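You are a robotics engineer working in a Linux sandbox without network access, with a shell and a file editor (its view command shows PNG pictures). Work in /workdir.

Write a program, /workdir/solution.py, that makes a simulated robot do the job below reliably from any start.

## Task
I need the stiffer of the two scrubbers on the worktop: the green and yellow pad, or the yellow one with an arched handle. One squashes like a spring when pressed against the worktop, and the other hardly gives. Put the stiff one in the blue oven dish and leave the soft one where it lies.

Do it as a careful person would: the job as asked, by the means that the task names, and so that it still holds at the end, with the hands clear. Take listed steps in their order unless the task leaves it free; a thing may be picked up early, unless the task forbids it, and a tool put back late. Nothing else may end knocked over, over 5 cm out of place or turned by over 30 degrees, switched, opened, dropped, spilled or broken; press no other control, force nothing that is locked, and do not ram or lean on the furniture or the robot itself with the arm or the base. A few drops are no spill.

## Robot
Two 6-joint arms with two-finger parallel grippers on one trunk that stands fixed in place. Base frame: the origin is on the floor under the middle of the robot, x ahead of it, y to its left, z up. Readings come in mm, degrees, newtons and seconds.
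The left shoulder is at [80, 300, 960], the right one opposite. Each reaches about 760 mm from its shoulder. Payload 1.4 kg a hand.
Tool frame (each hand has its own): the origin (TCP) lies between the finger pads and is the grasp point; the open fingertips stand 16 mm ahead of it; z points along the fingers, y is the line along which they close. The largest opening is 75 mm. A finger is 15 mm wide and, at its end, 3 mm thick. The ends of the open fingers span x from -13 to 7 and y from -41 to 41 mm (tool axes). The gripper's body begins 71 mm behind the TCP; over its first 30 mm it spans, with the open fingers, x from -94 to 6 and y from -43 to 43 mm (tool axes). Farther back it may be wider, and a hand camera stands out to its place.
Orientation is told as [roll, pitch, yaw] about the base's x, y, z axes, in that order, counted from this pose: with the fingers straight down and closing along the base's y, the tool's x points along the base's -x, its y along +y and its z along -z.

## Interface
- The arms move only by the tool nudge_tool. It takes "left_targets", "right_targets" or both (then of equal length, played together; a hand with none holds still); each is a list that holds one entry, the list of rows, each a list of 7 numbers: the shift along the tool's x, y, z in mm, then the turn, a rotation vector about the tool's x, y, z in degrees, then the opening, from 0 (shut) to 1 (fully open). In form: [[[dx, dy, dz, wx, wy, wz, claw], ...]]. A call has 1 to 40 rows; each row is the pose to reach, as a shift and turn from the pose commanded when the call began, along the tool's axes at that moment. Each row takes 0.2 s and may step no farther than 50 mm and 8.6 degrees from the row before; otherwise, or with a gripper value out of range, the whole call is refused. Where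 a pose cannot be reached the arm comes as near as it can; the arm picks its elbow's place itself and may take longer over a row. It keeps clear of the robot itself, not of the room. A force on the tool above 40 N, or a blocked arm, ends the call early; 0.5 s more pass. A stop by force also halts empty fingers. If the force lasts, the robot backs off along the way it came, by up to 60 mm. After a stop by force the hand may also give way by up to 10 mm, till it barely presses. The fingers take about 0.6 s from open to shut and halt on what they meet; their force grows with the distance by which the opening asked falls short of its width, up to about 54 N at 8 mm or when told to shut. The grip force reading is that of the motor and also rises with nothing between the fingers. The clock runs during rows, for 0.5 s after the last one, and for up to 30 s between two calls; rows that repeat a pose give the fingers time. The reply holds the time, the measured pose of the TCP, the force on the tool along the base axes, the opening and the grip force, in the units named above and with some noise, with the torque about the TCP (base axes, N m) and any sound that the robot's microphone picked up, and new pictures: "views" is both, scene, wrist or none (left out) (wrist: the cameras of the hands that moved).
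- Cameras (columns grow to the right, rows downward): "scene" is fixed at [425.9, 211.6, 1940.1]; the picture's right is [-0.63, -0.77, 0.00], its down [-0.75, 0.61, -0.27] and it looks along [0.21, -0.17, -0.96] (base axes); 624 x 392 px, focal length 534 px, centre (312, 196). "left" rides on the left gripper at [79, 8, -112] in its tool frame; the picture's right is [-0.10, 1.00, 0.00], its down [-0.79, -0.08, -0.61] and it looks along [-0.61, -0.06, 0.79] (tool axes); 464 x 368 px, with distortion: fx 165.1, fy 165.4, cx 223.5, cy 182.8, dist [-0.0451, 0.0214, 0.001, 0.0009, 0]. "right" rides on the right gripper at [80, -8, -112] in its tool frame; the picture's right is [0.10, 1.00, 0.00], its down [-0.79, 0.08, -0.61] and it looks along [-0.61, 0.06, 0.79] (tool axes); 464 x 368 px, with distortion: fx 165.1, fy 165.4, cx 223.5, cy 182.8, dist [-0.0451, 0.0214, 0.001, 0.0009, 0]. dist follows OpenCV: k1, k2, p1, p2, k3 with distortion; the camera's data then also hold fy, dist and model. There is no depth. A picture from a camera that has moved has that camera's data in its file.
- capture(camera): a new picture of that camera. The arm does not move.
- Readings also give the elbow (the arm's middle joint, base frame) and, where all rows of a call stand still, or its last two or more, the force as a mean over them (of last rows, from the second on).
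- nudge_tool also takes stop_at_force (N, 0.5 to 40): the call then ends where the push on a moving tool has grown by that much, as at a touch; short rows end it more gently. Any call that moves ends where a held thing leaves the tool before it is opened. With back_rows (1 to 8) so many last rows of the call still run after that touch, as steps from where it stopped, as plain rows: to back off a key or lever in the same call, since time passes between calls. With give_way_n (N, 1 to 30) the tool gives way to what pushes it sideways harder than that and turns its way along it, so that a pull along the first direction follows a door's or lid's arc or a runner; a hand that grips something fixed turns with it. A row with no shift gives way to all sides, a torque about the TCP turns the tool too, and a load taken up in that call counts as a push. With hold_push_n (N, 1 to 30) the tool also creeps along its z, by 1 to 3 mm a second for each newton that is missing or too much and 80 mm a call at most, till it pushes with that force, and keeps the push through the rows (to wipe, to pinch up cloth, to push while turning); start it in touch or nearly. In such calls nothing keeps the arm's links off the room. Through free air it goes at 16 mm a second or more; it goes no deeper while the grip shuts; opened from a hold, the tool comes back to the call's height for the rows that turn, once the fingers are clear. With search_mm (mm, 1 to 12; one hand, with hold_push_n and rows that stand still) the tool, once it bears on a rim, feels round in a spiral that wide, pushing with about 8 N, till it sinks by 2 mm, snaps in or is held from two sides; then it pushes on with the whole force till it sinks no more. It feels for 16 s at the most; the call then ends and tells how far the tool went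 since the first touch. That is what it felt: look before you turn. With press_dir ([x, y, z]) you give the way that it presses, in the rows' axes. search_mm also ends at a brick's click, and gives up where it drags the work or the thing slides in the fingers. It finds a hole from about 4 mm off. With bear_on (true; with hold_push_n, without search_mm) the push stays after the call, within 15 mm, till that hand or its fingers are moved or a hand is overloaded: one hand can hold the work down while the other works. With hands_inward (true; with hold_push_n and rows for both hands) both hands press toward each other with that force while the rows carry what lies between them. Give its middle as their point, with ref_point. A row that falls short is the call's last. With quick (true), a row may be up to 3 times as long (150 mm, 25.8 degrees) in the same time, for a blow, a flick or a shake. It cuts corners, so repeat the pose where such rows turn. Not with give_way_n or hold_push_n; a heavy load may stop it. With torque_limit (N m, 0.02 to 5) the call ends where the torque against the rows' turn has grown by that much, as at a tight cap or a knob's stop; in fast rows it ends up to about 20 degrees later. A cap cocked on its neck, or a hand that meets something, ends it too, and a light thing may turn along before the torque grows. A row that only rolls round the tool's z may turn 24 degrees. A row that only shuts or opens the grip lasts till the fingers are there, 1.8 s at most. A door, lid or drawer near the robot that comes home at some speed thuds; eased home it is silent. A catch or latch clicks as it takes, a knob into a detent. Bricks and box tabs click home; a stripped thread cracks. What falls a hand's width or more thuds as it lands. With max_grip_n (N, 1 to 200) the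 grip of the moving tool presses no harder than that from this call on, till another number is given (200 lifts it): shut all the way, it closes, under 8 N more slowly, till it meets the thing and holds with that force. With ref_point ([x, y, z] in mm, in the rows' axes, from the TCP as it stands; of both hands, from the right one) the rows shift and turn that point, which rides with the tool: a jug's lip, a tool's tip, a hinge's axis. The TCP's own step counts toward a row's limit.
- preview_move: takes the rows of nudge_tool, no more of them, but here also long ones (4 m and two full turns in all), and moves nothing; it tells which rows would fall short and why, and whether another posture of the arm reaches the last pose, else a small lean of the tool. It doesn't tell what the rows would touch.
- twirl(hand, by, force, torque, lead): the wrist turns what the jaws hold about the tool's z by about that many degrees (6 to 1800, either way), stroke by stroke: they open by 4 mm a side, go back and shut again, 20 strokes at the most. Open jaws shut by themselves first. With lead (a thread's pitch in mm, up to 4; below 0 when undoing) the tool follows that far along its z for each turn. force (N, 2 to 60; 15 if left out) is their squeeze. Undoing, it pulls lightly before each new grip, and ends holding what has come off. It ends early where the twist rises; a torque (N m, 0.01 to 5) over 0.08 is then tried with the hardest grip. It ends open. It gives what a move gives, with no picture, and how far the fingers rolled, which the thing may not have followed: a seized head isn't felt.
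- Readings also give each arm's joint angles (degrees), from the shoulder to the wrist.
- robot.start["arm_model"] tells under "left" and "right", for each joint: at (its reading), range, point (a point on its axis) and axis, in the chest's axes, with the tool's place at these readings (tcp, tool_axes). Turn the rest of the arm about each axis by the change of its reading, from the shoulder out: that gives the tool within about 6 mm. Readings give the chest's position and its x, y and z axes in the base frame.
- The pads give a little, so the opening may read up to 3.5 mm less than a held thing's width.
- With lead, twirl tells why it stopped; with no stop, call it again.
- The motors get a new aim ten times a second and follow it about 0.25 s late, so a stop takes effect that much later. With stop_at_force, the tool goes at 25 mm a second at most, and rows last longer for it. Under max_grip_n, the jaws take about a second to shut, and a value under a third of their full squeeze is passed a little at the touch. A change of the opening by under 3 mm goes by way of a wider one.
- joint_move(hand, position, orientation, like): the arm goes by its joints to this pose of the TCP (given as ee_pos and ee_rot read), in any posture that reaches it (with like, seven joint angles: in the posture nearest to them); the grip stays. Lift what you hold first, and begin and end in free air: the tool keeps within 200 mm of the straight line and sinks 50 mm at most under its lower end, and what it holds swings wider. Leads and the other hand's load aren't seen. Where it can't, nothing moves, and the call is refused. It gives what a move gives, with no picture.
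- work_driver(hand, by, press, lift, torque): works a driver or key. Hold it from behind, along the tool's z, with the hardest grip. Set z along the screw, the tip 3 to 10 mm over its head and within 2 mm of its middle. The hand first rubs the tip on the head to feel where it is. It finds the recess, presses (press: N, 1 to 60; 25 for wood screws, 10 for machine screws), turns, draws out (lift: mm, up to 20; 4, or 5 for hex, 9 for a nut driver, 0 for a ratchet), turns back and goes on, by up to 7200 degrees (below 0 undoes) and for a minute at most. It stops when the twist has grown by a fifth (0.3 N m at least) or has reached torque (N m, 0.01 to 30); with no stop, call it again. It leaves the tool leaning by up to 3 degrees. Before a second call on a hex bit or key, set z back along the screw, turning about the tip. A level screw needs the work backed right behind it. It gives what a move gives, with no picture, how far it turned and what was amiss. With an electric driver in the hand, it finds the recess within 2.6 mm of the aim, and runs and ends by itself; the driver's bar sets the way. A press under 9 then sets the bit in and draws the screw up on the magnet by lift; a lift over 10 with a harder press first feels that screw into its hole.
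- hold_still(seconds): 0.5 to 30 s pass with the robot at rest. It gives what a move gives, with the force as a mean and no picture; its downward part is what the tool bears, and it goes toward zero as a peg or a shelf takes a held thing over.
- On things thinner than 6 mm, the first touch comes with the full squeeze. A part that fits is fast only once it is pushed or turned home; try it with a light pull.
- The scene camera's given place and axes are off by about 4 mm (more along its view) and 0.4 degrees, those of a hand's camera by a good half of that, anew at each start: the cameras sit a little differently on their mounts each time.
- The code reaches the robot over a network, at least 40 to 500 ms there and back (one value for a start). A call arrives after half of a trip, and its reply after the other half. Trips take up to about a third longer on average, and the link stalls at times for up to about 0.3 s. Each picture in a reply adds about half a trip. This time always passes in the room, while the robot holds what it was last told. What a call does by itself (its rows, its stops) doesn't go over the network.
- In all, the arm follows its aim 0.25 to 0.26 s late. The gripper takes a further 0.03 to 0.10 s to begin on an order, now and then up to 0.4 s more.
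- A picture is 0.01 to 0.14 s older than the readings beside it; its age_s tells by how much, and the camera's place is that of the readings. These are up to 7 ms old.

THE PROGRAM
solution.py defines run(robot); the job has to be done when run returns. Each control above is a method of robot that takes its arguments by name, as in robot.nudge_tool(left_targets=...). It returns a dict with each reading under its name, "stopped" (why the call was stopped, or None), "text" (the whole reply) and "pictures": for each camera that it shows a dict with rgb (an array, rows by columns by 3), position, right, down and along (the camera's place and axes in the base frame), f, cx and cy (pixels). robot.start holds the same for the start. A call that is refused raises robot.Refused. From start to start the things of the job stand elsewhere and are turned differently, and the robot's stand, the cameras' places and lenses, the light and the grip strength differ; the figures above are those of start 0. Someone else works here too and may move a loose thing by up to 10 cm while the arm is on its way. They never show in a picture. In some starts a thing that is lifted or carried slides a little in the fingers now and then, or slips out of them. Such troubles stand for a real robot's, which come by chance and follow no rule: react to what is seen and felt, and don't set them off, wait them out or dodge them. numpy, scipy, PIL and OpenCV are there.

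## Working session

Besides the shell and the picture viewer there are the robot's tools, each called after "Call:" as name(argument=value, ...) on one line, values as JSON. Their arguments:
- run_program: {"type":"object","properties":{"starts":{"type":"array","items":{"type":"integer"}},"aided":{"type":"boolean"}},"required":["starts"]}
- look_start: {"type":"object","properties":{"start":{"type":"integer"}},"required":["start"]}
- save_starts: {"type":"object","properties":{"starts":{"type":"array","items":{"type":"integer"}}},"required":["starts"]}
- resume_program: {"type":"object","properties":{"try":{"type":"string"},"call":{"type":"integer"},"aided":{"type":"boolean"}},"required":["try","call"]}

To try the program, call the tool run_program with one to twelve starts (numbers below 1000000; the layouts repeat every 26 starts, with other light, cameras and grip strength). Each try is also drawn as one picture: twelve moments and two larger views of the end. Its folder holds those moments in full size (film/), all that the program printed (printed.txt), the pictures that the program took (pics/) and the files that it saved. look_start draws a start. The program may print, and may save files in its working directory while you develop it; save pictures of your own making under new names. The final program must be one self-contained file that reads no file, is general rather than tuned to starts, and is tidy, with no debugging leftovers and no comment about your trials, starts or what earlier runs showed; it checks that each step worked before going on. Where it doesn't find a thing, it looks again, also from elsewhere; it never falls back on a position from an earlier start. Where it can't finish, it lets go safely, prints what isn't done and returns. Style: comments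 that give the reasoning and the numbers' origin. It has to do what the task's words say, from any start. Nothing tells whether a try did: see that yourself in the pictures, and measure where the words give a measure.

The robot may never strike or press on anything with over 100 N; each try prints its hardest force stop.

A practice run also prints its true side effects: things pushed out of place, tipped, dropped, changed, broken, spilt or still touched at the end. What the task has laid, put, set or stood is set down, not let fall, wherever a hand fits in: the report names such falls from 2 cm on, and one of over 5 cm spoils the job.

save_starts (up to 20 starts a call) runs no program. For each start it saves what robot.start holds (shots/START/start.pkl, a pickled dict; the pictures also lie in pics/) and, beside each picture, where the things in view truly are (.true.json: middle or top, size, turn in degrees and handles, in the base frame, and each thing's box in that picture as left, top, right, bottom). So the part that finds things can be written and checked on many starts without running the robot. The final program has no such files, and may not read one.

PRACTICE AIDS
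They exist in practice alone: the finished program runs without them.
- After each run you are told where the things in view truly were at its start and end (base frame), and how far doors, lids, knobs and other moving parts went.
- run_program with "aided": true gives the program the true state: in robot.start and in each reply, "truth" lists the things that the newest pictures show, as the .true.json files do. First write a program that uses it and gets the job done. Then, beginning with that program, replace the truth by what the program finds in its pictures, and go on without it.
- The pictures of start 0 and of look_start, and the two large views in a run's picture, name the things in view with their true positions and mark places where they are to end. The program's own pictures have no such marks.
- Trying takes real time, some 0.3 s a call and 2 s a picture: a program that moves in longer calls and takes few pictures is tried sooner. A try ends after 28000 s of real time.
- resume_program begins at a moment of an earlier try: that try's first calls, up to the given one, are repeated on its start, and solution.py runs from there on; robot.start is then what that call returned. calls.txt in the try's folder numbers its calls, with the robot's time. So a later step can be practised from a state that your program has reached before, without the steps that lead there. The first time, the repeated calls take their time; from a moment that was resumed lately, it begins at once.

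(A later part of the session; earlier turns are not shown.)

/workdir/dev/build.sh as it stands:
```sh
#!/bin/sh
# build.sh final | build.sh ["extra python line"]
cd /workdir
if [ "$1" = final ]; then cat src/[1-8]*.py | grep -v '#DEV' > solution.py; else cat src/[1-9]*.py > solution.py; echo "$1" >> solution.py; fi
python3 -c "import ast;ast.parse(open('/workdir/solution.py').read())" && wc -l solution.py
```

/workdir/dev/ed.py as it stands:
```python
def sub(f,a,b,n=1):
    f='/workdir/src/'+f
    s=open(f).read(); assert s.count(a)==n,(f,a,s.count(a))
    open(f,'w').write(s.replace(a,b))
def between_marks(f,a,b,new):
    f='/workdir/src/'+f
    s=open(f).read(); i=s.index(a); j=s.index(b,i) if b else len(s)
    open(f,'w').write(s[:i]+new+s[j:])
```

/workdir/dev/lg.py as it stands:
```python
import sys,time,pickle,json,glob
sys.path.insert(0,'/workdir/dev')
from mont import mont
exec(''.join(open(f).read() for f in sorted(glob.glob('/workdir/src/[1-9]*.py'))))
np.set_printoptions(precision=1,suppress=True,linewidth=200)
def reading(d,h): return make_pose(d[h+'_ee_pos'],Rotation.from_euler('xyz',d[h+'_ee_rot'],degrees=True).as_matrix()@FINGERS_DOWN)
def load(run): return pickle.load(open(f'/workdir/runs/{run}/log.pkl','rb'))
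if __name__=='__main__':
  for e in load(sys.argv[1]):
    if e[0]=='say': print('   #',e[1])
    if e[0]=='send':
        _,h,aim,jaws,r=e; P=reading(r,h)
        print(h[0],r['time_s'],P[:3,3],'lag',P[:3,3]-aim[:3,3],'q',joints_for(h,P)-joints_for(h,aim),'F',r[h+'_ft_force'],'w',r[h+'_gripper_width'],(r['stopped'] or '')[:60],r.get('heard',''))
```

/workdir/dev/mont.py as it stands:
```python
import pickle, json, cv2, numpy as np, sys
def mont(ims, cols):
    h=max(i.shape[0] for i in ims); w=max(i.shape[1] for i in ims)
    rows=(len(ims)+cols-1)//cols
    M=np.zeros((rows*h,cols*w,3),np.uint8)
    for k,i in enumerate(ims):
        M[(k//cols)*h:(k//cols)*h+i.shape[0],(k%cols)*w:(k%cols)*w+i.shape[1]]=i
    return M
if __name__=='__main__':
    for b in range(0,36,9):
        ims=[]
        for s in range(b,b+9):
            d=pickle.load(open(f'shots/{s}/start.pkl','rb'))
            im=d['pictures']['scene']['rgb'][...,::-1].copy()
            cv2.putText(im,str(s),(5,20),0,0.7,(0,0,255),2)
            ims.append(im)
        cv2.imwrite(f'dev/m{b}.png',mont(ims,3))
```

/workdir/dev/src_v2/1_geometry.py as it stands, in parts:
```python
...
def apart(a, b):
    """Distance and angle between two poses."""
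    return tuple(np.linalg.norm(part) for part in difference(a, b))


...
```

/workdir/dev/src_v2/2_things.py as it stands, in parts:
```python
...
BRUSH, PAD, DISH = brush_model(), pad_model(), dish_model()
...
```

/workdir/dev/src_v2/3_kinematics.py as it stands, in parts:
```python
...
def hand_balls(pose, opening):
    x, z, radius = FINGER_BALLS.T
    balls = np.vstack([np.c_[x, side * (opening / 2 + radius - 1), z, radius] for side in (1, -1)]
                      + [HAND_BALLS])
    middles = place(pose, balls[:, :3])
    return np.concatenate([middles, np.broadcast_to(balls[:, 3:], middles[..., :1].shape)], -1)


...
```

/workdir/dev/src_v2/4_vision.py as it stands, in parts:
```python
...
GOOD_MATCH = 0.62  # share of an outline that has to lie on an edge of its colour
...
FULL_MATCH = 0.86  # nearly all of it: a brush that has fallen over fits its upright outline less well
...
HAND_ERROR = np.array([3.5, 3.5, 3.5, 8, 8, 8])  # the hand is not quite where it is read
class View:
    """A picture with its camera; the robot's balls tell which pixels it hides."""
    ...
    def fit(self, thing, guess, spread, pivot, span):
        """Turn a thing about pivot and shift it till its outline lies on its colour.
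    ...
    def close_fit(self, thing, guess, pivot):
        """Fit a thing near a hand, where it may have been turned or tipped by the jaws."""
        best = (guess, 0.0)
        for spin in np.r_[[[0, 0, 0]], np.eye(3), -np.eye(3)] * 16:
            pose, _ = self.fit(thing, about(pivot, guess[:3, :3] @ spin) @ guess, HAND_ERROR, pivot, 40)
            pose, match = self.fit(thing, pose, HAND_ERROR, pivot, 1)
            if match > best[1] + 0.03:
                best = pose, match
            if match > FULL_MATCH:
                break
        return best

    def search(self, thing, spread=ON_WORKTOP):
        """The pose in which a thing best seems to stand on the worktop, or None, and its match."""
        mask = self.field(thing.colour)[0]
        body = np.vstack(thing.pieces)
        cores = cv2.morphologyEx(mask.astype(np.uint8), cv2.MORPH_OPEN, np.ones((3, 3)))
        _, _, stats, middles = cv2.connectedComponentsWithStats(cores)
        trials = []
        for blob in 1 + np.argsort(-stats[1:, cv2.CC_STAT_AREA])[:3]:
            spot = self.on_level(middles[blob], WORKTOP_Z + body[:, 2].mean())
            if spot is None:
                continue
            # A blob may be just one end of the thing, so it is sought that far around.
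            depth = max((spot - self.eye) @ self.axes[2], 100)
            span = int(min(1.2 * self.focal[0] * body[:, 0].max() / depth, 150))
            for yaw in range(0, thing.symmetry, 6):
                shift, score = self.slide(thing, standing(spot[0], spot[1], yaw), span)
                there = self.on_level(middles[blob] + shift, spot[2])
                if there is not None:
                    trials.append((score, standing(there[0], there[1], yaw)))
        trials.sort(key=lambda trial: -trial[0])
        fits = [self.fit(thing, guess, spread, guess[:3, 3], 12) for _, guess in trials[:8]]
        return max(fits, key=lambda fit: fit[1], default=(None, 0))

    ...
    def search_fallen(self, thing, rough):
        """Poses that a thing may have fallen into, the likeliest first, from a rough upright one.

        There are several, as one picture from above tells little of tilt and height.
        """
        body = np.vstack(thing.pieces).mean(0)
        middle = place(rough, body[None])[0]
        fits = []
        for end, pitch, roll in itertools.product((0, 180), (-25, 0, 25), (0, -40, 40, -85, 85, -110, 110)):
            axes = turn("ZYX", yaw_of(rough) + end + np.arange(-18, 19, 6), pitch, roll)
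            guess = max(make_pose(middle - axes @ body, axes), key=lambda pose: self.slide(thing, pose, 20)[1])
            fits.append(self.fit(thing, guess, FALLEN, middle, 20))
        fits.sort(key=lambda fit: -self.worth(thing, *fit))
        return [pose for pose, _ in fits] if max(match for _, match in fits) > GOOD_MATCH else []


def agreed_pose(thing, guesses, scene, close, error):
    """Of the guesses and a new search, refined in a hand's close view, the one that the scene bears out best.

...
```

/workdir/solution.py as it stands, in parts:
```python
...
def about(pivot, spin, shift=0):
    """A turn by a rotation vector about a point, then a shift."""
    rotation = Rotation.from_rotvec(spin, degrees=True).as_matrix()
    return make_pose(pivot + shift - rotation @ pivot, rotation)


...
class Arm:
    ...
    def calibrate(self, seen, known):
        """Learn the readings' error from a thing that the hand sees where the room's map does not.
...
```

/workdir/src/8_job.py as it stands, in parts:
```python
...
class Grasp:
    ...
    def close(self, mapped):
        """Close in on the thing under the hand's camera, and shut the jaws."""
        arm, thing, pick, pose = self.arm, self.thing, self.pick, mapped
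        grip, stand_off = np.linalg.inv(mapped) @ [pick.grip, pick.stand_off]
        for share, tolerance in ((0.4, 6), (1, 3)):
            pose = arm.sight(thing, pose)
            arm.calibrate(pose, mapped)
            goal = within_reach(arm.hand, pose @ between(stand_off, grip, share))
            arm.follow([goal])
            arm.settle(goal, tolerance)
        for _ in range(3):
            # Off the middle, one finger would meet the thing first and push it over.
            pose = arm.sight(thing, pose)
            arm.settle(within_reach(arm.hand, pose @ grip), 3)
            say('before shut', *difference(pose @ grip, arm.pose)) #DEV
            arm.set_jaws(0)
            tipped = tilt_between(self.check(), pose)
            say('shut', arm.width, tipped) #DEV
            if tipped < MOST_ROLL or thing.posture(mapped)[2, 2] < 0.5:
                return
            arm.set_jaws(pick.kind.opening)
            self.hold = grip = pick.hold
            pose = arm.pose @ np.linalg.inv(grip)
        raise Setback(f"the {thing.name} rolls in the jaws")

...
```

```bash
cd /workdir && cat > dev/tc.py <<'EOF'
import os; os.environ['OMP_NUM_THREADS']='1'; os.environ['OPENBLAS_NUM_THREADS']='1'
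import sys; sys.path.insert(0,'/workdir/dev')
from lg import *
from multiprocessing import Pool
def one(run):
    L=load(run); out=[]; n=0; jaws={}
    for i,e in enumerate(L):
        if e[0]=='send': jaws[e[1]]=e[3]
        if e[0]=='view' and L[i+1][0]=='fit' and not isinstance(L[i+1][2],list) and L[i+1][1]=='brush':
            _,_,g,p,m=L[i+1]; n+=1
            V=View(e[4],hand_balls(e[2],e[3])); piv=e[2][:3,3]
            q,_=V.fit(BRUSH,g,HAND_ERROR,piv,40); q,m0=V.fit(BRUSH,q,HAND_ERROR,piv,1)
            d=apart(p,q)
            if m>.62 and (d[0]>4 or d[1]>4): out.append(f"{run} {'shut' if jaws[e[1]]==0 else 'open'} plain {m0:.2f} off {apart(g,q)[0]:.0f}mm {apart(g,q)[1]:.0f}d | won {m:.2f} off {apart(g,p)[0]:.0f}mm {apart(g,p)[1]:.0f}d")
    return n,out
if __name__=='__main__':
    runs=[f.split('/')[-2] for a in sys.argv[1:] for f in sorted(glob.glob(f'/workdir/runs/{a}*/log.pkl'))]
    with Pool(2) as P: R=P.map(one,runs)
    print(sum(r[0] for r in R),'fits'); [print(o) for r in R for o in r[1]]
EOF
time python3 dev/tc.py 016 020 021 022
```

```text
553 fits
016_start17 open plain 0.73 off 13mm 7d | won 0.78 off 17mm 10d
016_start24 shut plain 0.75 off 2mm 3d | won 0.78 off 2mm 2d
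016_start37 shut plain 0.77 off 5mm 1d | won 0.81 off 4mm 5d
016_start40 open plain 0.76 off 14mm 4d | won 0.80 off 15mm 5d
016_start40 open plain 0.72 off 10mm 11d | won 0.79 off 21mm 19d
016_start40 open plain 0.74 off 10mm 5d | won 0.89 off 19mm 15d
020_start35 open plain 0.76 off 20mm 9d | won 0.96 off 13mm 4d
020_start35 open plain 0.78 off 10mm 6d | won 0.81 off 14mm 14d
020_start49 shut plain 0.64 off 2mm 4d | won 0.69 off 4mm 10d
020_start49 shut plain 0.66 off 2mm 1d | won 0.70 off 13mm 17d
020_start49 shut plain 0.68 off 5mm 4d | won 0.76 off 15mm 16d
020_start57 shut plain 0.65 off 25mm 10d | won 0.85 off 30mm 1d
020_start62 shut plain 0.80 off 4mm 3d | won 0.86 off 9mm 5d
020_start63 shut plain 0.59 off 6mm 2d | won 0.68 off 8mm 13d
021_start27 shut plain 0.74 off 3mm 1d | won 0.79 off 3mm 5d
021_start27 shut plain 0.80 off 1mm 2d | won 0.83 off 10mm 16d
021_start35 open plain 0.76 off 20mm 9d | won 0.97 off 13mm 4d
021_start35 open plain 0.62 off 16mm 9d | won 0.72 off 34mm 12d
021_start35 open plain 0.54 off 20mm 2d | won 0.64 off 30mm 12d
022_start112 shut plain 0.75 off 5mm 1d | won 0.80 off 6mm 5d
real	0m39.078s
user	1m12.299s
sys	0m1.801s
```

```bash
cd /workdir && python3 - <<'EOF'
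import sys; sys.path.insert(0,'/workdir/dev')
from ed import *
between_marks('4_vision.py','''        best = (guess, 0.0)
        for spin in''','''    def search(self, thing''','''        fits = []
        for spin in np.r_[[[0, 0, 0]], np.eye(3), -np.eye(3)] * 16:
            pose, _ = self.fit(thing, about(pivot, guess[:3, :3] @ spin) @ guess, HAND_ERROR, pivot, 40)
            pose, match = self.fit(thing, pose, HAND_ERROR, pivot, 1)
            # Part of an outline fits many poses, so the expected one yields only to a clearly better.
            fits.append((match + 0.1 * (match > GOOD_MATCH and not spin.any()), pose, match))
            if match > FULL_MATCH:
                break
        return max(fits, key=lambda fit: fit[0])[1:]

''')
sub('8_job.py','''            arm.calibrate(pose, mapped)
''','''            if apart(pose, mapped)[1] < 10:  # the hand is off by 6 degrees at most; more is a misfit
                arm.calibrate(pose, mapped)
''')
EOF
dev/build.sh final; awk 'length>104 {print FNR": "$0}' solution.py
```

```text
1498 solution.py
168:     half = np.array([[-80, 14], [-77.7, 19], [-72.6, 23], [19, 29.4], [48, 29.3], [69.5, 15], [80, 4.6]])
558:         for end, pitch, roll in itertools.product((0, 180), (-25, 0, 25), (0, -40, 40, -85, 85, -110, 110)):
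560:             guess = max(make_pose(middle - axes @ body, axes), key=lambda pose: self.slide(thing, pose, 20)[1])
567:     """Of the guesses and a new search, refined in a hand's close view, the one that the scene bears out best.
749:     along, end, lean, side = grid([-34, -21, -8, 6, 20], [0, 180], [0, 15, 27, 37, 45, 52, 58, 64], [-1, 1])
813:     return [shifted(tool, STAND_OFF * (UP - jaws * jaws[2] + slope * back)) for slope in (0.2, 0.5, 0.9, 1.3)]
827:         if (slack(joints_for(hand, way)).min() >= LEAST_SLACK - 1 and gaps.min() >= min(gaps[-1], 13) - 3
844:         ends = np.array([between(self.start, self.corners[0], 25 / apart(self.start, self.corners[0])[0]),
853:                 and room.from_edge(poses[:, :3, 3]).min() >= min(40, room.from_edge(self.start[:3, 3]) - 1)
857:         """How badly a slip may end: from higher a thing bounces farther, over the edge or out of reach."""
873:     """Routes that stay low for a share of a plain one, then climb, bending away from the worktop's edge."""
878:     for share, climb, inward in itertools.product(np.arange(0, 0.7, 0.1), (0, 0.1, 0.2), (0, 30, 60, 90)):
962:     own_costs[place(tools, HAND_CAMERA_AT[None])[..., 0, 2] < WORKTOP_Z + 20] = np.inf  # the edge would blind it
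1015:         tools = make_pose(point + np.outer(height, UP) - np.outer(back, way), leaning(heading(way), lean))
1492:             print(f"The {job.stiff.name} is in the dish, but it slipped and fell in: it was not set down.")
```

```bash
cd /workdir && wc -l solution.py && awk 'length>104 {print FILENAME": "FNR": "$0}' src/*.py dev/src/*.py 2>/dev/null; ls; ls dev
```

```text
1498 solution.py
src/2_things.py: 34:     half = np.array([[-80, 14], [-77.7, 19], [-72.6, 23], [19, 29.4], [48, 29.3], [69.5, 15], [80, 4.6]])
src/4_vision.py: 233:         for end, pitch, roll in itertools.product((0, 180), (-25, 0, 25), (0, -40, 40, -85, 85, -110, 110)):
src/4_vision.py: 235:             guess = max(make_pose(middle - axes @ body, axes), key=lambda pose: self.slide(thing, pose, 20)[1])
src/4_vision.py: 242:     """Of the guesses and a new search, refined in a hand's close view, the one that the scene bears out best.
src/6_plans.py: 60:     along, end, lean, side = grid([-34, -21, -8, 6, 20], [0, 180], [0, 15, 27, 37, 45, 52, 58, 64], [-1, 1])
src/6_plans.py: 124:     return [shifted(tool, STAND_OFF * (UP - jaws * jaws[2] + slope * back)) for slope in (0.2, 0.5, 0.9, 1.3)]
src/6_plans.py: 138:         if (slack(joints_for(hand, way)).min() >= LEAST_SLACK - 1 and gaps.min() >= min(gaps[-1], 13) - 3
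src/6_plans.py: 155:         ends = np.array([between(self.start, self.corners[0], 25 / apart(self.start, self.corners[0])[0]),
src/6_plans.py: 164:                 and room.from_edge(poses[:, :3, 3]).min() >= min(40, room.from_edge(self.start[:3, 3]) - 1)
src/6_plans.py: 168:         """How badly a slip may end: from higher a thing bounces farther, over the edge or out of reach."""
src/6_plans.py: 184:     """Routes that stay low for a share of a plain one, then climb, bending away from the worktop's edge."""
src/6_plans.py: 189:     for share, climb, inward in itertools.product(np.arange(0, 0.7, 0.1), (0, 0.1, 0.2), (0, 30, 60, 90)):
src/6_plans.py: 273:     own_costs[place(tools, HAND_CAMERA_AT[None])[..., 0, 2] < WORKTOP_Z + 20] = np.inf  # the edge would blind it
src/6_plans.py: 328:         tools = make_pose(point + np.outer(height, UP) - np.outer(back, way), leaning(heading(way), lean))
src/8_job.py: 173:             say('around', thing.name, match, pose, pose is not None and view.worth(thing, pose, match)) #DEV
src/8_job.py: 186:             LOG.append(('fit', thing.name, guesses, np.linalg.inv(error) @ self.room.poses[thing], 1.0, error)) #DEV
src/8_job.py: 311:             print(f"The {job.stiff.name} is in the dish, but it slipped and fell in: it was not set down.")
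src/9_dev.py: 7:         if isinstance(p, (np.ndarray, list, tuple)): p = '[' + ' '.join(f'{v:.1f}' for v in np.ravel(p)) + ']' #DEV
src/9_dev.py: 11:     z = p.hold[:3, 2]; lean = np.degrees(np.arcsin(z[0])); cant = np.degrees(np.arctan2(z[1], -z[2])) #DEV
src/9_dev.py: 13:     return f"{p.hand[0]} c{p.cost:.1f} s{p.hold[0,3]:.0f} t{lean:.0f} b{cant:.0f} w{tw:.0f} z{p.hold[2,3]:.0f} r{tilt_between(p.start, r.poses[thing]):.0f}" #DEV
src/9_force.py: 8:     if not mode or FORCE.get('dropped') or corner is not route.corners[-2] or (mode == 'rim' and not final): return #DEV
src/9_force.py: 13:         depth = np.array([inside_dish(FORCE['job'].room.poses[DISH], p[None, :3, 3])[0] for p in way]) #DEV
dev
pics
runs
shots
solution.py
src
start0
a.png
b.png
base.py
build.sh
e1.py
e2.py
e3.py
e4.py
ed.py
kin.py
layouts.pkl
lg.py
lib.py
m0.png
m18.png
m27.png
m9.png
mont.py
mv.py
o1.txt
o2.txt
ov.py
pe.py
res.sh
rooms.pkl
sd.py
shape.npy
shape.py
shape2.py
slides.py
solution_v1.py
solution_v2.py
src_v1
src_v2
tc.py
tf.py
tfall.py
th.py
tj.py
tl.py
tl2.py
tm.py
tp.py
tpad.py
tr.py
tv.py
tw.py
vc.py
vs.py
vw.py
```

```bash
cd /workdir && cat dev/build.sh && cat dev/ed.py && sed -n 1,420p solution.py
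```

```text
#!/bin/sh
# build.sh final | build.sh ["extra python line"]
cd /workdir
if [ "$1" = final ]; then cat src/[1-8]*.py | grep -v '#DEV' > solution.py; else cat src/[1-9]*.py > solution.py; echo "$1" >> solution.py; fi
python3 -c "import ast;ast.parse(open('/workdir/solution.py').read())" && wc -l solution.py
def sub(f,a,b,n=1):
    f='/workdir/src/'+f
    s=open(f).read(); assert s.count(a)==n,(f,a,s.count(a))
    open(f,'w').write(s.replace(a,b))
def between_marks(f,a,b,new):
    f='/workdir/src/'+f
    s=open(f).read(); i=s.index(a); j=s.index(b,i) if b else len(s)
    open(f,'w').write(s[:i]+new+s[j:])
"""Find the stiffer of two scrubbers by pressing, and set it down in the oven dish.

The scene camera finds the pad, the brush and the dish by their coloured outlines.
The scrubbers are pressed against the worktop to see how far they sink. The stiff
one is gripped under the hand camera's guidance and carried to the dish, by way of
a free spot on the worktop where no single arm reaches both.

Units are mm, degrees and newtons. A pose is a 4 x 4 matrix in the base frame.
"""
import contextlib
import copy
import itertools
from dataclasses import dataclass

import cv2
import numpy as np
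from scipy import ndimage
from scipy.spatial.transform import Rotation

WORKTOP_Z = 910.0  # height of the kitchen's worktop
UP = np.array([0.0, 0.0, 1.0])
HANDS = ("left", "right")


class Unfinished(Exception):
    """The job cannot go on."""


class Setback(Exception):
    """A step failed its check; the job goes on from a fresh look."""


# ---------------------------------------------------------------- geometry

def turn(axes, *angles):
    """Rotation matrices for turns about moving axes; the angles may be arrays."""
    angles = np.stack(np.broadcast_arrays(*angles), -1)
    matrices = Rotation.from_euler(axes, angles.reshape(-1, len(axes)), degrees=True)
    return matrices.as_matrix().reshape(angles.shape[:-1] + (3, 3))


def make_pose(position=(0, 0, 0), rotation=np.eye(3)):
    shape = np.broadcast_shapes(np.shape(position)[:-1], np.shape(rotation)[:-2])
    pose = np.zeros(shape + (4, 4))
    pose[..., :3, :3], pose[..., :3, 3], pose[..., 3, 3] = rotation, position, 1
    return pose


def standing(x, y, yaw, z=WORKTOP_Z):
    return make_pose(np.stack(np.broadcast_arrays(x, y, z), -1), turn("Z", yaw))


def place(pose, points):
    """Points given in a pose's frame, in the frame that the pose is given in."""
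    return points @ np.swapaxes(pose[..., :3, :3], -1, -2) + pose[..., None, :3, 3]


def shifted(pose, shift):
    return make_pose(pose[..., :3, 3] + shift, pose[..., :3, :3])


def about(pivot, spin, shift=0):
    """A turn by a rotation vector about a point, then a shift."""
    rotation = Rotation.from_rotvec(spin, degrees=True).as_matrix()
    return make_pose(pivot + shift - rotation @ pivot, rotation)


def difference(a, b):
    """Shift and rotation vector that lead from pose a to pose b, in a's axes."""
    step = np.linalg.inv(a) @ b
    return step[:3, 3], Rotation.from_matrix(step[:3, :3]).as_rotvec(degrees=True)


def apart(a, b):
    """Distance and angle between two poses."""
    return tuple(np.linalg.norm(part) for part in difference(a, b))


def between(a, b, shares):
    """Poses at the given shares of the straight way from a to b."""
    shift, spin = (np.multiply.outer(shares, part) for part in difference(a, b))
    return a @ make_pose(shift, Rotation.from_rotvec(spin, degrees=True).as_matrix())


def trace(poses, step=12.0, angle=4.0):
    """Poses close together along straight ways through the given ones."""
    path = [poses[0]]
    for a, b in zip(poses, poses[1:]):
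        distance, turned = apart(a, b)
        count = int(max(distance / step, turned / angle)) + 1
        path.extend(between(a, b, np.arange(1, count + 1) / count))


def heading(way):
    return np.degrees(np.arctan2(way[1], way[0]))


def yaw_of(pose):
    return heading(pose[:3, 0])


def tilt_between(a, b):
    """The angle by which a thing is tipped from one pose to another, whatever its heading."""
    return np.degrees(np.arccos(np.clip(a[..., 2, :3] @ b[2, :3], -1, 1)))


def grid(*axes):
    """All combinations of the values, one array for each axis."""
    return [values.ravel() for values in np.meshgrid(*axes, indexing="ij")]


def box_distance(points, middle, half, corner=0.0):
    """Signed distance from a box or rectangle with rounded corners."""
    out = np.abs(points - middle) - half + corner
    return np.linalg.norm(np.maximum(out, 0), axis=-1) + np.minimum(out.max(-1), 0) - corner


def rounded_outline(half_x, half_y, corner, z):
    angles = np.radians([90 * side + a for side in range(4) for a in (1, 30, 60, 89)])
    way = np.c_[np.cos(angles), np.sin(angles)]
    flat = np.sign(way) * [half_x - corner, half_y - corner] + corner * way
    return np.c_[flat, np.full(len(flat), z)]


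# The tool with its fingers straight down: orientations are told from here.
FINGERS_DOWN = np.diag([-1.0, 1.0, -1.0])


def leaning(toward, lean, roll=0):
    """Tool axes with the fingers leant from straight down toward a heading."""
    return turn("ZYZ", toward, np.negative(lean), np.negative(roll)) @ FINGERS_DOWN


# ---------------------------------------------------------------- the things
# Each thing's frame lies under its middle, with x along its length. The sizes
# are those of the things themselves, measured from their outlines.

@dataclass(eq=False)
class Thing:
    name: str
    colour: str       # the colour by which it is found
    pieces: list      # convex clouds of points that together make its coloured part
    boxes: list       # (middle, half size) of the room that it takes
    hull: np.ndarray  # points on its outside, to keep it clear of others when carried
    symmetry: int     # the turn after which it looks the same
    rolls: tuple = (0,)  # turns about its length at which it can rest on a level top
    skirt: tuple = ()    # convex clouds that hide its coloured part when seen from below

    def posture(self, pose):
        """The way of resting that is nearest to a pose, as a pose over the spot on which it rests."""
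        rotation = min(turn("X", self.rolls), key=lambda rolled: tilt_between(rolled, pose))
        points = self.hull @ rotation.T
        return make_pose([0, -points[:, 1].mean(), -points[:, 2].min()], rotation)

    def put_down(self, pose, z=WORKTOP_Z):
        """The pose in which it rests when brought straight down on a level top."""
        posture = self.posture(pose)
        spot = pose @ np.linalg.inv(posture)
        return standing(*spot[:2, 3], yaw_of(spot), z) @ posture

    def lowest(self, pose):
        return place(pose, self.hull)[:, 2].min()


def brush_model():
    """A pointed plate on 25 mm bristles, under a loop of oval section, 26 x 18 mm."""
    half = np.array([[-80, 14], [-77.7, 19], [-72.6, 23], [19, 29.4], [48, 29.3], [69.5, 15], [80, 4.6]])
    edge = np.r_[half, half[::-1] * [1, -1]]
    bevel = edge * [0.978, 0.96]
    plate = np.vstack([np.c_[ring, np.full(len(ring), z)]
                       for ring, z in ((bevel, 24.4), (edge, 27), (edge, 33.7), (bevel, 36))])
    loop = np.array([[-64.7, 34], [-64.7, 62], [-60.4, 70.3], [-51, 75], [30.5, 75],
                     [41, 71.7], [48.8, 60.7], [54, 34]])
    ways = np.diff(loop, axis=0)
    ways /= np.linalg.norm(ways, axis=1, keepdims=True)
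    ways = np.r_[ways[:1], ways[1:] + ways[:-1], ways[-1:]]
    ways /= np.linalg.norm(ways, axis=1, keepdims=True)
    around = np.arange(12) * np.pi / 6
    wide, thick = 13.2 * np.cos(around), 9 * np.sin(around)
    rings = [np.c_[x - dz * thick, wide, z + dx * thick] for (x, z), (dx, dz) in zip(loop, ways)]
    rim = np.vstack([np.linspace(a, b, int(np.hypot(*(b - a)) / 24) + 1, endpoint=False)
                     for a, b in zip(edge, np.roll(edge, -1, 0))])
    hull = np.r_[np.c_[rim * 0.94, np.zeros(len(rim))], np.c_[rim, np.full(len(rim), 30)],
                 np.vstack(rings[1:-1])[::3]]
    bristles = np.vstack([np.c_[edge * 0.94, np.full(len(edge), z)] for z in (0, 24)])
    # Fallen over, it lies on the plate's edge and the narrower handle: 19 degrees past its side.
    return Thing("brush", "yellow", [plate] + [np.r_[a, b] for a, b in zip(rings, rings[1:])],
                 [((0, 0, 19), (81, 31, 19)), ((-6, 0, 61), (68, 14, 23))], hull, 360,
                 rolls=(0, 109, -109), skirt=(bristles,))


def pad_model():
    """A 90 x 60 x 32 mm block whose top 8 mm are green."""
    def outline(z):
        return rounded_outline(45, 30, 6, z)
    return Thing("pad", "green", [np.r_[outline(24), outline(32)]],
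                 [((0, 0, 16), (45, 30, 16))], np.r_[outline(0), outline(32)], 180)


DISH_RIM = np.array([150.0, 110.0])   # half sizes, outside
DISH_FLOOR = np.array([128.0, 88.0])  # half sizes of the flat floor inside
DISH_HEIGHT, DISH_FLOOR_HEIGHT = 60.0, 6.0
WALL_DOUBT = 10.0  # a thing that touches the wall may seem to reach this far through it


def dish_model():
    """A tapered tub with a flat handle at each end; its boxes are the handles."""
    tub = np.r_[rounded_outline(*DISH_RIM, 35, DISH_HEIGHT - 1),
                rounded_outline(*(DISH_FLOOR + 7), 25, 0)]
    handle = np.array([[x, y * side, z] for x, y in ((149, 65), (170, 47), (175, 35))
                       for side in (1, -1) for z in (52, 59)])
    return Thing("dish", "blue", [tub, handle, handle * [-1, 1, 1]],
                 [((162 * end, 0, 55), (14, 62, 5)) for end in (1, -1)], tub, 180)


BRUSH, PAD, DISH = brush_model(), pad_model(), dish_model()


def inside_dish(dish, points):
    """How far base-frame points lie inside the dish's sloping wall."""
    local = place(np.linalg.inv(dish), points)
    share = np.clip((local[..., 2] - DISH_FLOOR_HEIGHT) / (DISH_HEIGHT - DISH_FLOOR_HEIGHT), 0, 1)
    flare = (DISH_RIM - DISH_FLOOR)[0] - 5  # the wall is 5 mm thick
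    return flare * share - box_distance(local[..., :2], 0, DISH_FLOOR, 20)


def on_wall(dish, pose):
    """Whether the brush, in this pose, would reach through the dish's wall."""
    depths = inside_dish(dish, place(pose, BRUSH.hull))
    return depths.min() < -WALL_DOUBT and depths.max() > -3


# ---------------------------------------------------------------- the arm's build
# Lengths and ranges are those of robot.start["arm_model"]. The six angles are the
# swing about the upright, the upper arm's lean, the elbow's bend, and the wrist's
# pitch, side bend and roll; the last four are zero where the arm runs straight.

ARM_BASE = {"left": np.array([60.0, 300.0, 960.0]), "right": np.array([60.0, -300.0, 960.0])}
SHOULDER_OFFSET, UPPER_ARM, FOREARM, WRIST_LINK = 20.0, 264.0, 252.2, 74.0
WRIST = np.array([-44.3, 0.0, -166.3])  # where the last two axes cross, in the tool frame
JOINT_LOW = np.array([-120, -88, 0, -74, -88, -118])
JOINT_HIGH = np.array([120, 118, 161, 101, 88, 118])
JOINT_SPRING = np.array([80, 80, 80, 10, 10, 10]) * 1000.0  # N mm/rad, from force against lag
FULL_OPENING = 75.0
HAND_CAMERA_AT, HAND_CAMERA_ALONG = np.array([80, 0, -112]), np.array([-0.61, 0, 0.79])  # tool frame


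def joints_for(hand, pose):
    """Joint angles for tool poses, elbow up; out of reach the elbow's bend is zero."""
    x, z = pose[..., :3, 0], pose[..., :3, 2]
    wrist = pose[..., :3, 3] + pose[..., :3, :3] @ WRIST - ARM_BASE[hand]
    swing = np.arctan2(wrist[..., 1], wrist[..., 0])
    out = np.stack([np.cos(swing), np.sin(swing), 0 * swing], -1)
    lean = np.arctan2((z * out).sum(-1), -z[..., 2])
    side = np.arcsin(np.clip(np.cross(out, z)[..., 2], -1, 1))
    unrolled = -np.cos(lean)[..., None] * out - np.sin(lean)[..., None] * UP
    roll = np.arctan2((np.cross(unrolled, x) * z).sum(-1), (unrolled * x).sum(-1))
    ahead = np.hypot(wrist[..., 0], wrist[..., 1]) - SHOULDER_OFFSET - WRIST_LINK * np.sin(lean)
    above = wrist[..., 2] + WRIST_LINK * np.cos(lean)
    bend = np.arccos(np.clip((ahead ** 2 + above ** 2 - UPPER_ARM ** 2 - FOREARM ** 2)
                             / (2 * UPPER_ARM * FOREARM), -1, 1))
    upper = np.arctan2(ahead, above) - np.arctan2(FOREARM * np.sin(bend),
                                                  UPPER_ARM + FOREARM * np.cos(bend))
    return np.degrees(np.stack([swing, upper, bend, np.pi - lean - upper - bend, side, roll], -1))


def chain(hand, joints):
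    """Shoulder, elbow, pitch joint and wrist for joint angles, and the tool's pose."""
    swing, upper, bend, pitch, side, roll = np.moveaxis(joints, -1, 0)
    points = [ARM_BASE[hand] + SHOULDER_OFFSET * turn("Z", swing)[..., 0]]
    slopes = (upper, upper + bend, upper + bend + pitch)
    for length, slope in zip((UPPER_ARM, FOREARM, WRIST_LINK), slopes):
        points.append(points[-1] + length * turn("ZY", swing, slope)[..., 2])
    axes = turn("ZY", swing, slopes[2]) @ turn("XZ", -side, roll)
    return points, make_pose(points[-1] - axes @ WRIST, axes)


def pose_for(hand, joints):
    return chain(hand, joints)[1]


def slack(joints):
    """Degrees left before the first joint ends or the elbow is straight."""
    return np.minimum((joints - JOINT_LOW) / [1, 1, 2.5, 1, 1, 1], JOINT_HIGH - joints).min(-1)


def joint_give(hand, joints, force):
    """How far the joints' springs must be wound for the TCP to push with a force."""
    steps = pose_for(hand, joints + np.degrees(1e-4) * np.eye(6))[:, :3, 3]
    levers = (steps - pose_for(hand, joints)[:3, 3]) / 1e-4
    return np.degrees(levers @ force / JOINT_SPRING)


# Balls (x, z, radius) that fill one wedge-shaped finger, and (x, y, z, radius) for the
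# base plate, the motors and the camera on its stalk, which hangs low when the tool leans.
FINGER_BALLS = np.array([[3, 12, 4], [-9, 12, 4], [2, 0, 5], [-13, 0, 5], [1, -12, 6],
                         [-18, -12, 6], [-1, -26, 8], [-27, -26, 8], [-3, -43, 11],
                         [-40, -43, 11], [-8, -64, 16], [-48, -64, 16], [-84, -70, 14]], float)
HAND_BALLS = np.array([[x, y, -88, 19] for x in (-10, -44, -78) for y in (-27, 0, 27)]
                      + [[-44, 0, -125, 34], [-85, 0, -114, 18], [-44, 0, -172, 45],
                         [15, 0, -133, 9], [50, 0, -133, 10], [92, 0, -128, 22]], float)


def hand_balls(pose, opening):
    x, z, radius = FINGER_BALLS.T
    balls = np.vstack([np.c_[x, side * (opening / 2 + radius - 1), z, radius] for side in (1, -1)]
                      + [HAND_BALLS])
    middles = place(pose, balls[:, :3])
    return np.concatenate([middles, np.broadcast_to(balls[:, 3:], middles[..., :1].shape)], -1)


def arm_balls(hand, pose, opening):
    """Balls (x, y, z, radius) round the hand and the forearm at tool poses."""
    joints = joints_for(hand, pose)
    _, elbow, pitch_joint, wrist = chain(hand, joints)[0]
    # The side bend's motor stands 60 mm out from the wrist, on its upper side.
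    upward = -turn("ZY", joints[..., 0], joints[..., 1:4].sum(-1))[..., 0]
    middles = np.stack([pitch_joint + share * (elbow - pitch_joint)
                        for share in np.linspace(0, 1, 6)] + [wrist + 60 * upward], -2)
    # The forearm is cranked, so its balls are wider than its 60 mm tube.
    links = np.concatenate([middles, np.full(middles[..., :1].shape, 48.0)], -1)
    return np.concatenate([hand_balls(pose, opening), links], -2)


# ---------------------------------------------------------------- seeing

# A colour is the share by which its channels exceed the others. Each level is half
# of what the thing reaches, so that a blurred edge is cut at its middle.
COLOUR_LEVEL = {"yellow": 0.24, "green": 0.12, "blue": 0.25}
GOOD_MATCH = 0.62  # share of an outline that has to lie on an edge of its colour
GOOD_WORTH = 0.45  # the match, less for an ill-filled patch: jars' lids are yellow too
FULL_MATCH = 0.86  # nearly all of it: a brush that has fallen over fits its upright outline less well

# How far a thing may be from where a fit starts: turns about x, y, z, then shifts.
ON_WORKTOP = np.array([0.01, 0.01, 20, 60, 60, 0.01])
FALLEN = np.array([10, 10, 10, 30, 30, 30])
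HAND_ERROR = np.array([3.5, 3.5, 3.5, 8, 8, 8])  # the hand is not quite where it is read


class View:
    """A picture with its camera; the robot's balls tell which pixels it hides."""

    def __init__(self, picture, balls=None):
        rgb = np.asarray(picture["rgb"], np.float32)
        # The bright, pale pixels are worktop and walls: take their colour cast out.
        top = rgb.max(-1)
        pale = (top >= np.median(top)) & (top < 250) & (rgb.min(-1) > 0.75 * top)
        cast = np.median(rgb[pale], axis=0) if pale.any() else np.ones(3)
        self.rgb = (rgb * cast.mean() / cast).astype(np.float32)
        self.shape = self.rgb.shape[:2]
        self.eye = np.asarray(picture["position"], float)
        self.axes = np.array([picture[axis] for axis in ("right", "down", "along")], float)
        self.focal = np.array([picture["f"], picture.get("fy", picture["f"])])
        self.centre = np.array([picture["cx"], picture["cy"]]) - 0.5  # pixel middles
        self.bend = np.asarray(picture.get("dist", np.zeros(5)), float)
        self.fields = {}
        hidden = np.zeros(self.shape, np.uint8)
        for ball in () if balls is None else balls:
            depth = (ball[:3] - self.eye) @ self.axes[2]
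            if depth > ball[3] + 20:
                middle = np.round(self.pixels(ball[:3])).astype(int)
                cv2.circle(hidden, middle, int(self.focal[0] * ball[3] / depth) + 5, 1, -1)
        self.hidden = hidden > 0

    def pixels(self, points):
        seen = (points - self.eye) @ self.axes.T
        depth = np.maximum(seen[..., 2], 5)
        x, y = (np.clip(seen[..., k] / depth, -3, 3) for k in (0, 1))
        k1, k2, p1, p2, k3 = self.bend
        r2 = x * x + y * y
        gain = 1 + r2 * (k1 + r2 * (k2 + r2 * k3))
        bent = [x * gain + 2 * p1 * x * y + p2 * (r2 + 2 * x * x),
                y * gain + 2 * p2 * x * y + p1 * (r2 + 2 * y * y)]
        return np.stack(bent, -1) * self.focal + self.centre

    def on_level(self, pixel, z):
        """The point at height z that a pixel shows, or None if its ray misses."""
        flat = (np.asarray(pixel, float) - self.centre) / self.focal
        flat = cv2.undistortPoints(flat.reshape(1, 1, 2), np.eye(3), self.bend).ravel()
        ray = np.r_[flat, 1] @ self.axes
        reach = (z - self.eye[2]) / min(ray[2], -1e-6)
        return self.eye + reach * ray if 0 < reach < 2500 else None

    def sample(self, image, pixels, outside):
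        return ndimage.map_coordinates(image, np.moveaxis(pixels[..., ::-1], -1, 0),
                                       order=1, cval=outside)

    def field(self, colour):
        """A colour's mask, the signed distance from its edge, and where the robot or dish hides it."""
        if colour not in self.fields:
            red, green, blue = np.moveaxis(self.rgb, -1, 0)
            excess = {"yellow": np.minimum(red, green) - blue,
                      "green": green - np.maximum(red, blue),
                      "blue": blue - np.maximum(red, green)}[colour]
            tint = excess / (self.rgb.max(-1) + 12)
            if colour == "blue":  # the rim is a line under a pixel wide: count it threefold
                tint += 2 * cv2.morphologyEx(tint, cv2.MORPH_TOPHAT, np.ones((4, 4)))
            fine = (cv2.resize(tint, None, fx=2, fy=2) > COLOUR_LEVEL[colour]).astype(np.uint8)
            signed = (cv2.distanceTransform(1 - fine, cv2.DIST_L2, 5)
                      - cv2.distanceTransform(fine, cv2.DIST_L2, 5) + fine - 0.5)
            distance = cv2.resize(np.clip(signed / 2, -50, 50).astype(np.float32),
                                  self.shape[::-1], interpolation=cv2.INTER_AREA)
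            mask = tint > COLOUR_LEVEL[colour]
            hidden = self.hidden
            if colour != "blue":  # solid blue only: the lens gives yellow edges a blue fringe
                hidden = hidden | ndimage.binary_opening(self.field("blue")[0], np.ones((4, 4)))
            unknown = ndimage.binary_dilation(hidden & ~mask, iterations=2)
            self.fields[colour] = mask, distance, unknown.astype(np.float32)
        return self.fields[colour]

    def covered(self, pose, clouds):
        """The pixels that convex clouds of points cover."""
        shape = np.zeros(self.shape, np.uint8)
        for cloud in clouds:
            corners = np.round(self.pixels(place(pose, cloud))).astype(np.int32)
            cv2.fillConvexPoly(shape, cv2.convexHull(corners), 1)
        return shape > 0

    def outline(self, thing, pose):
```

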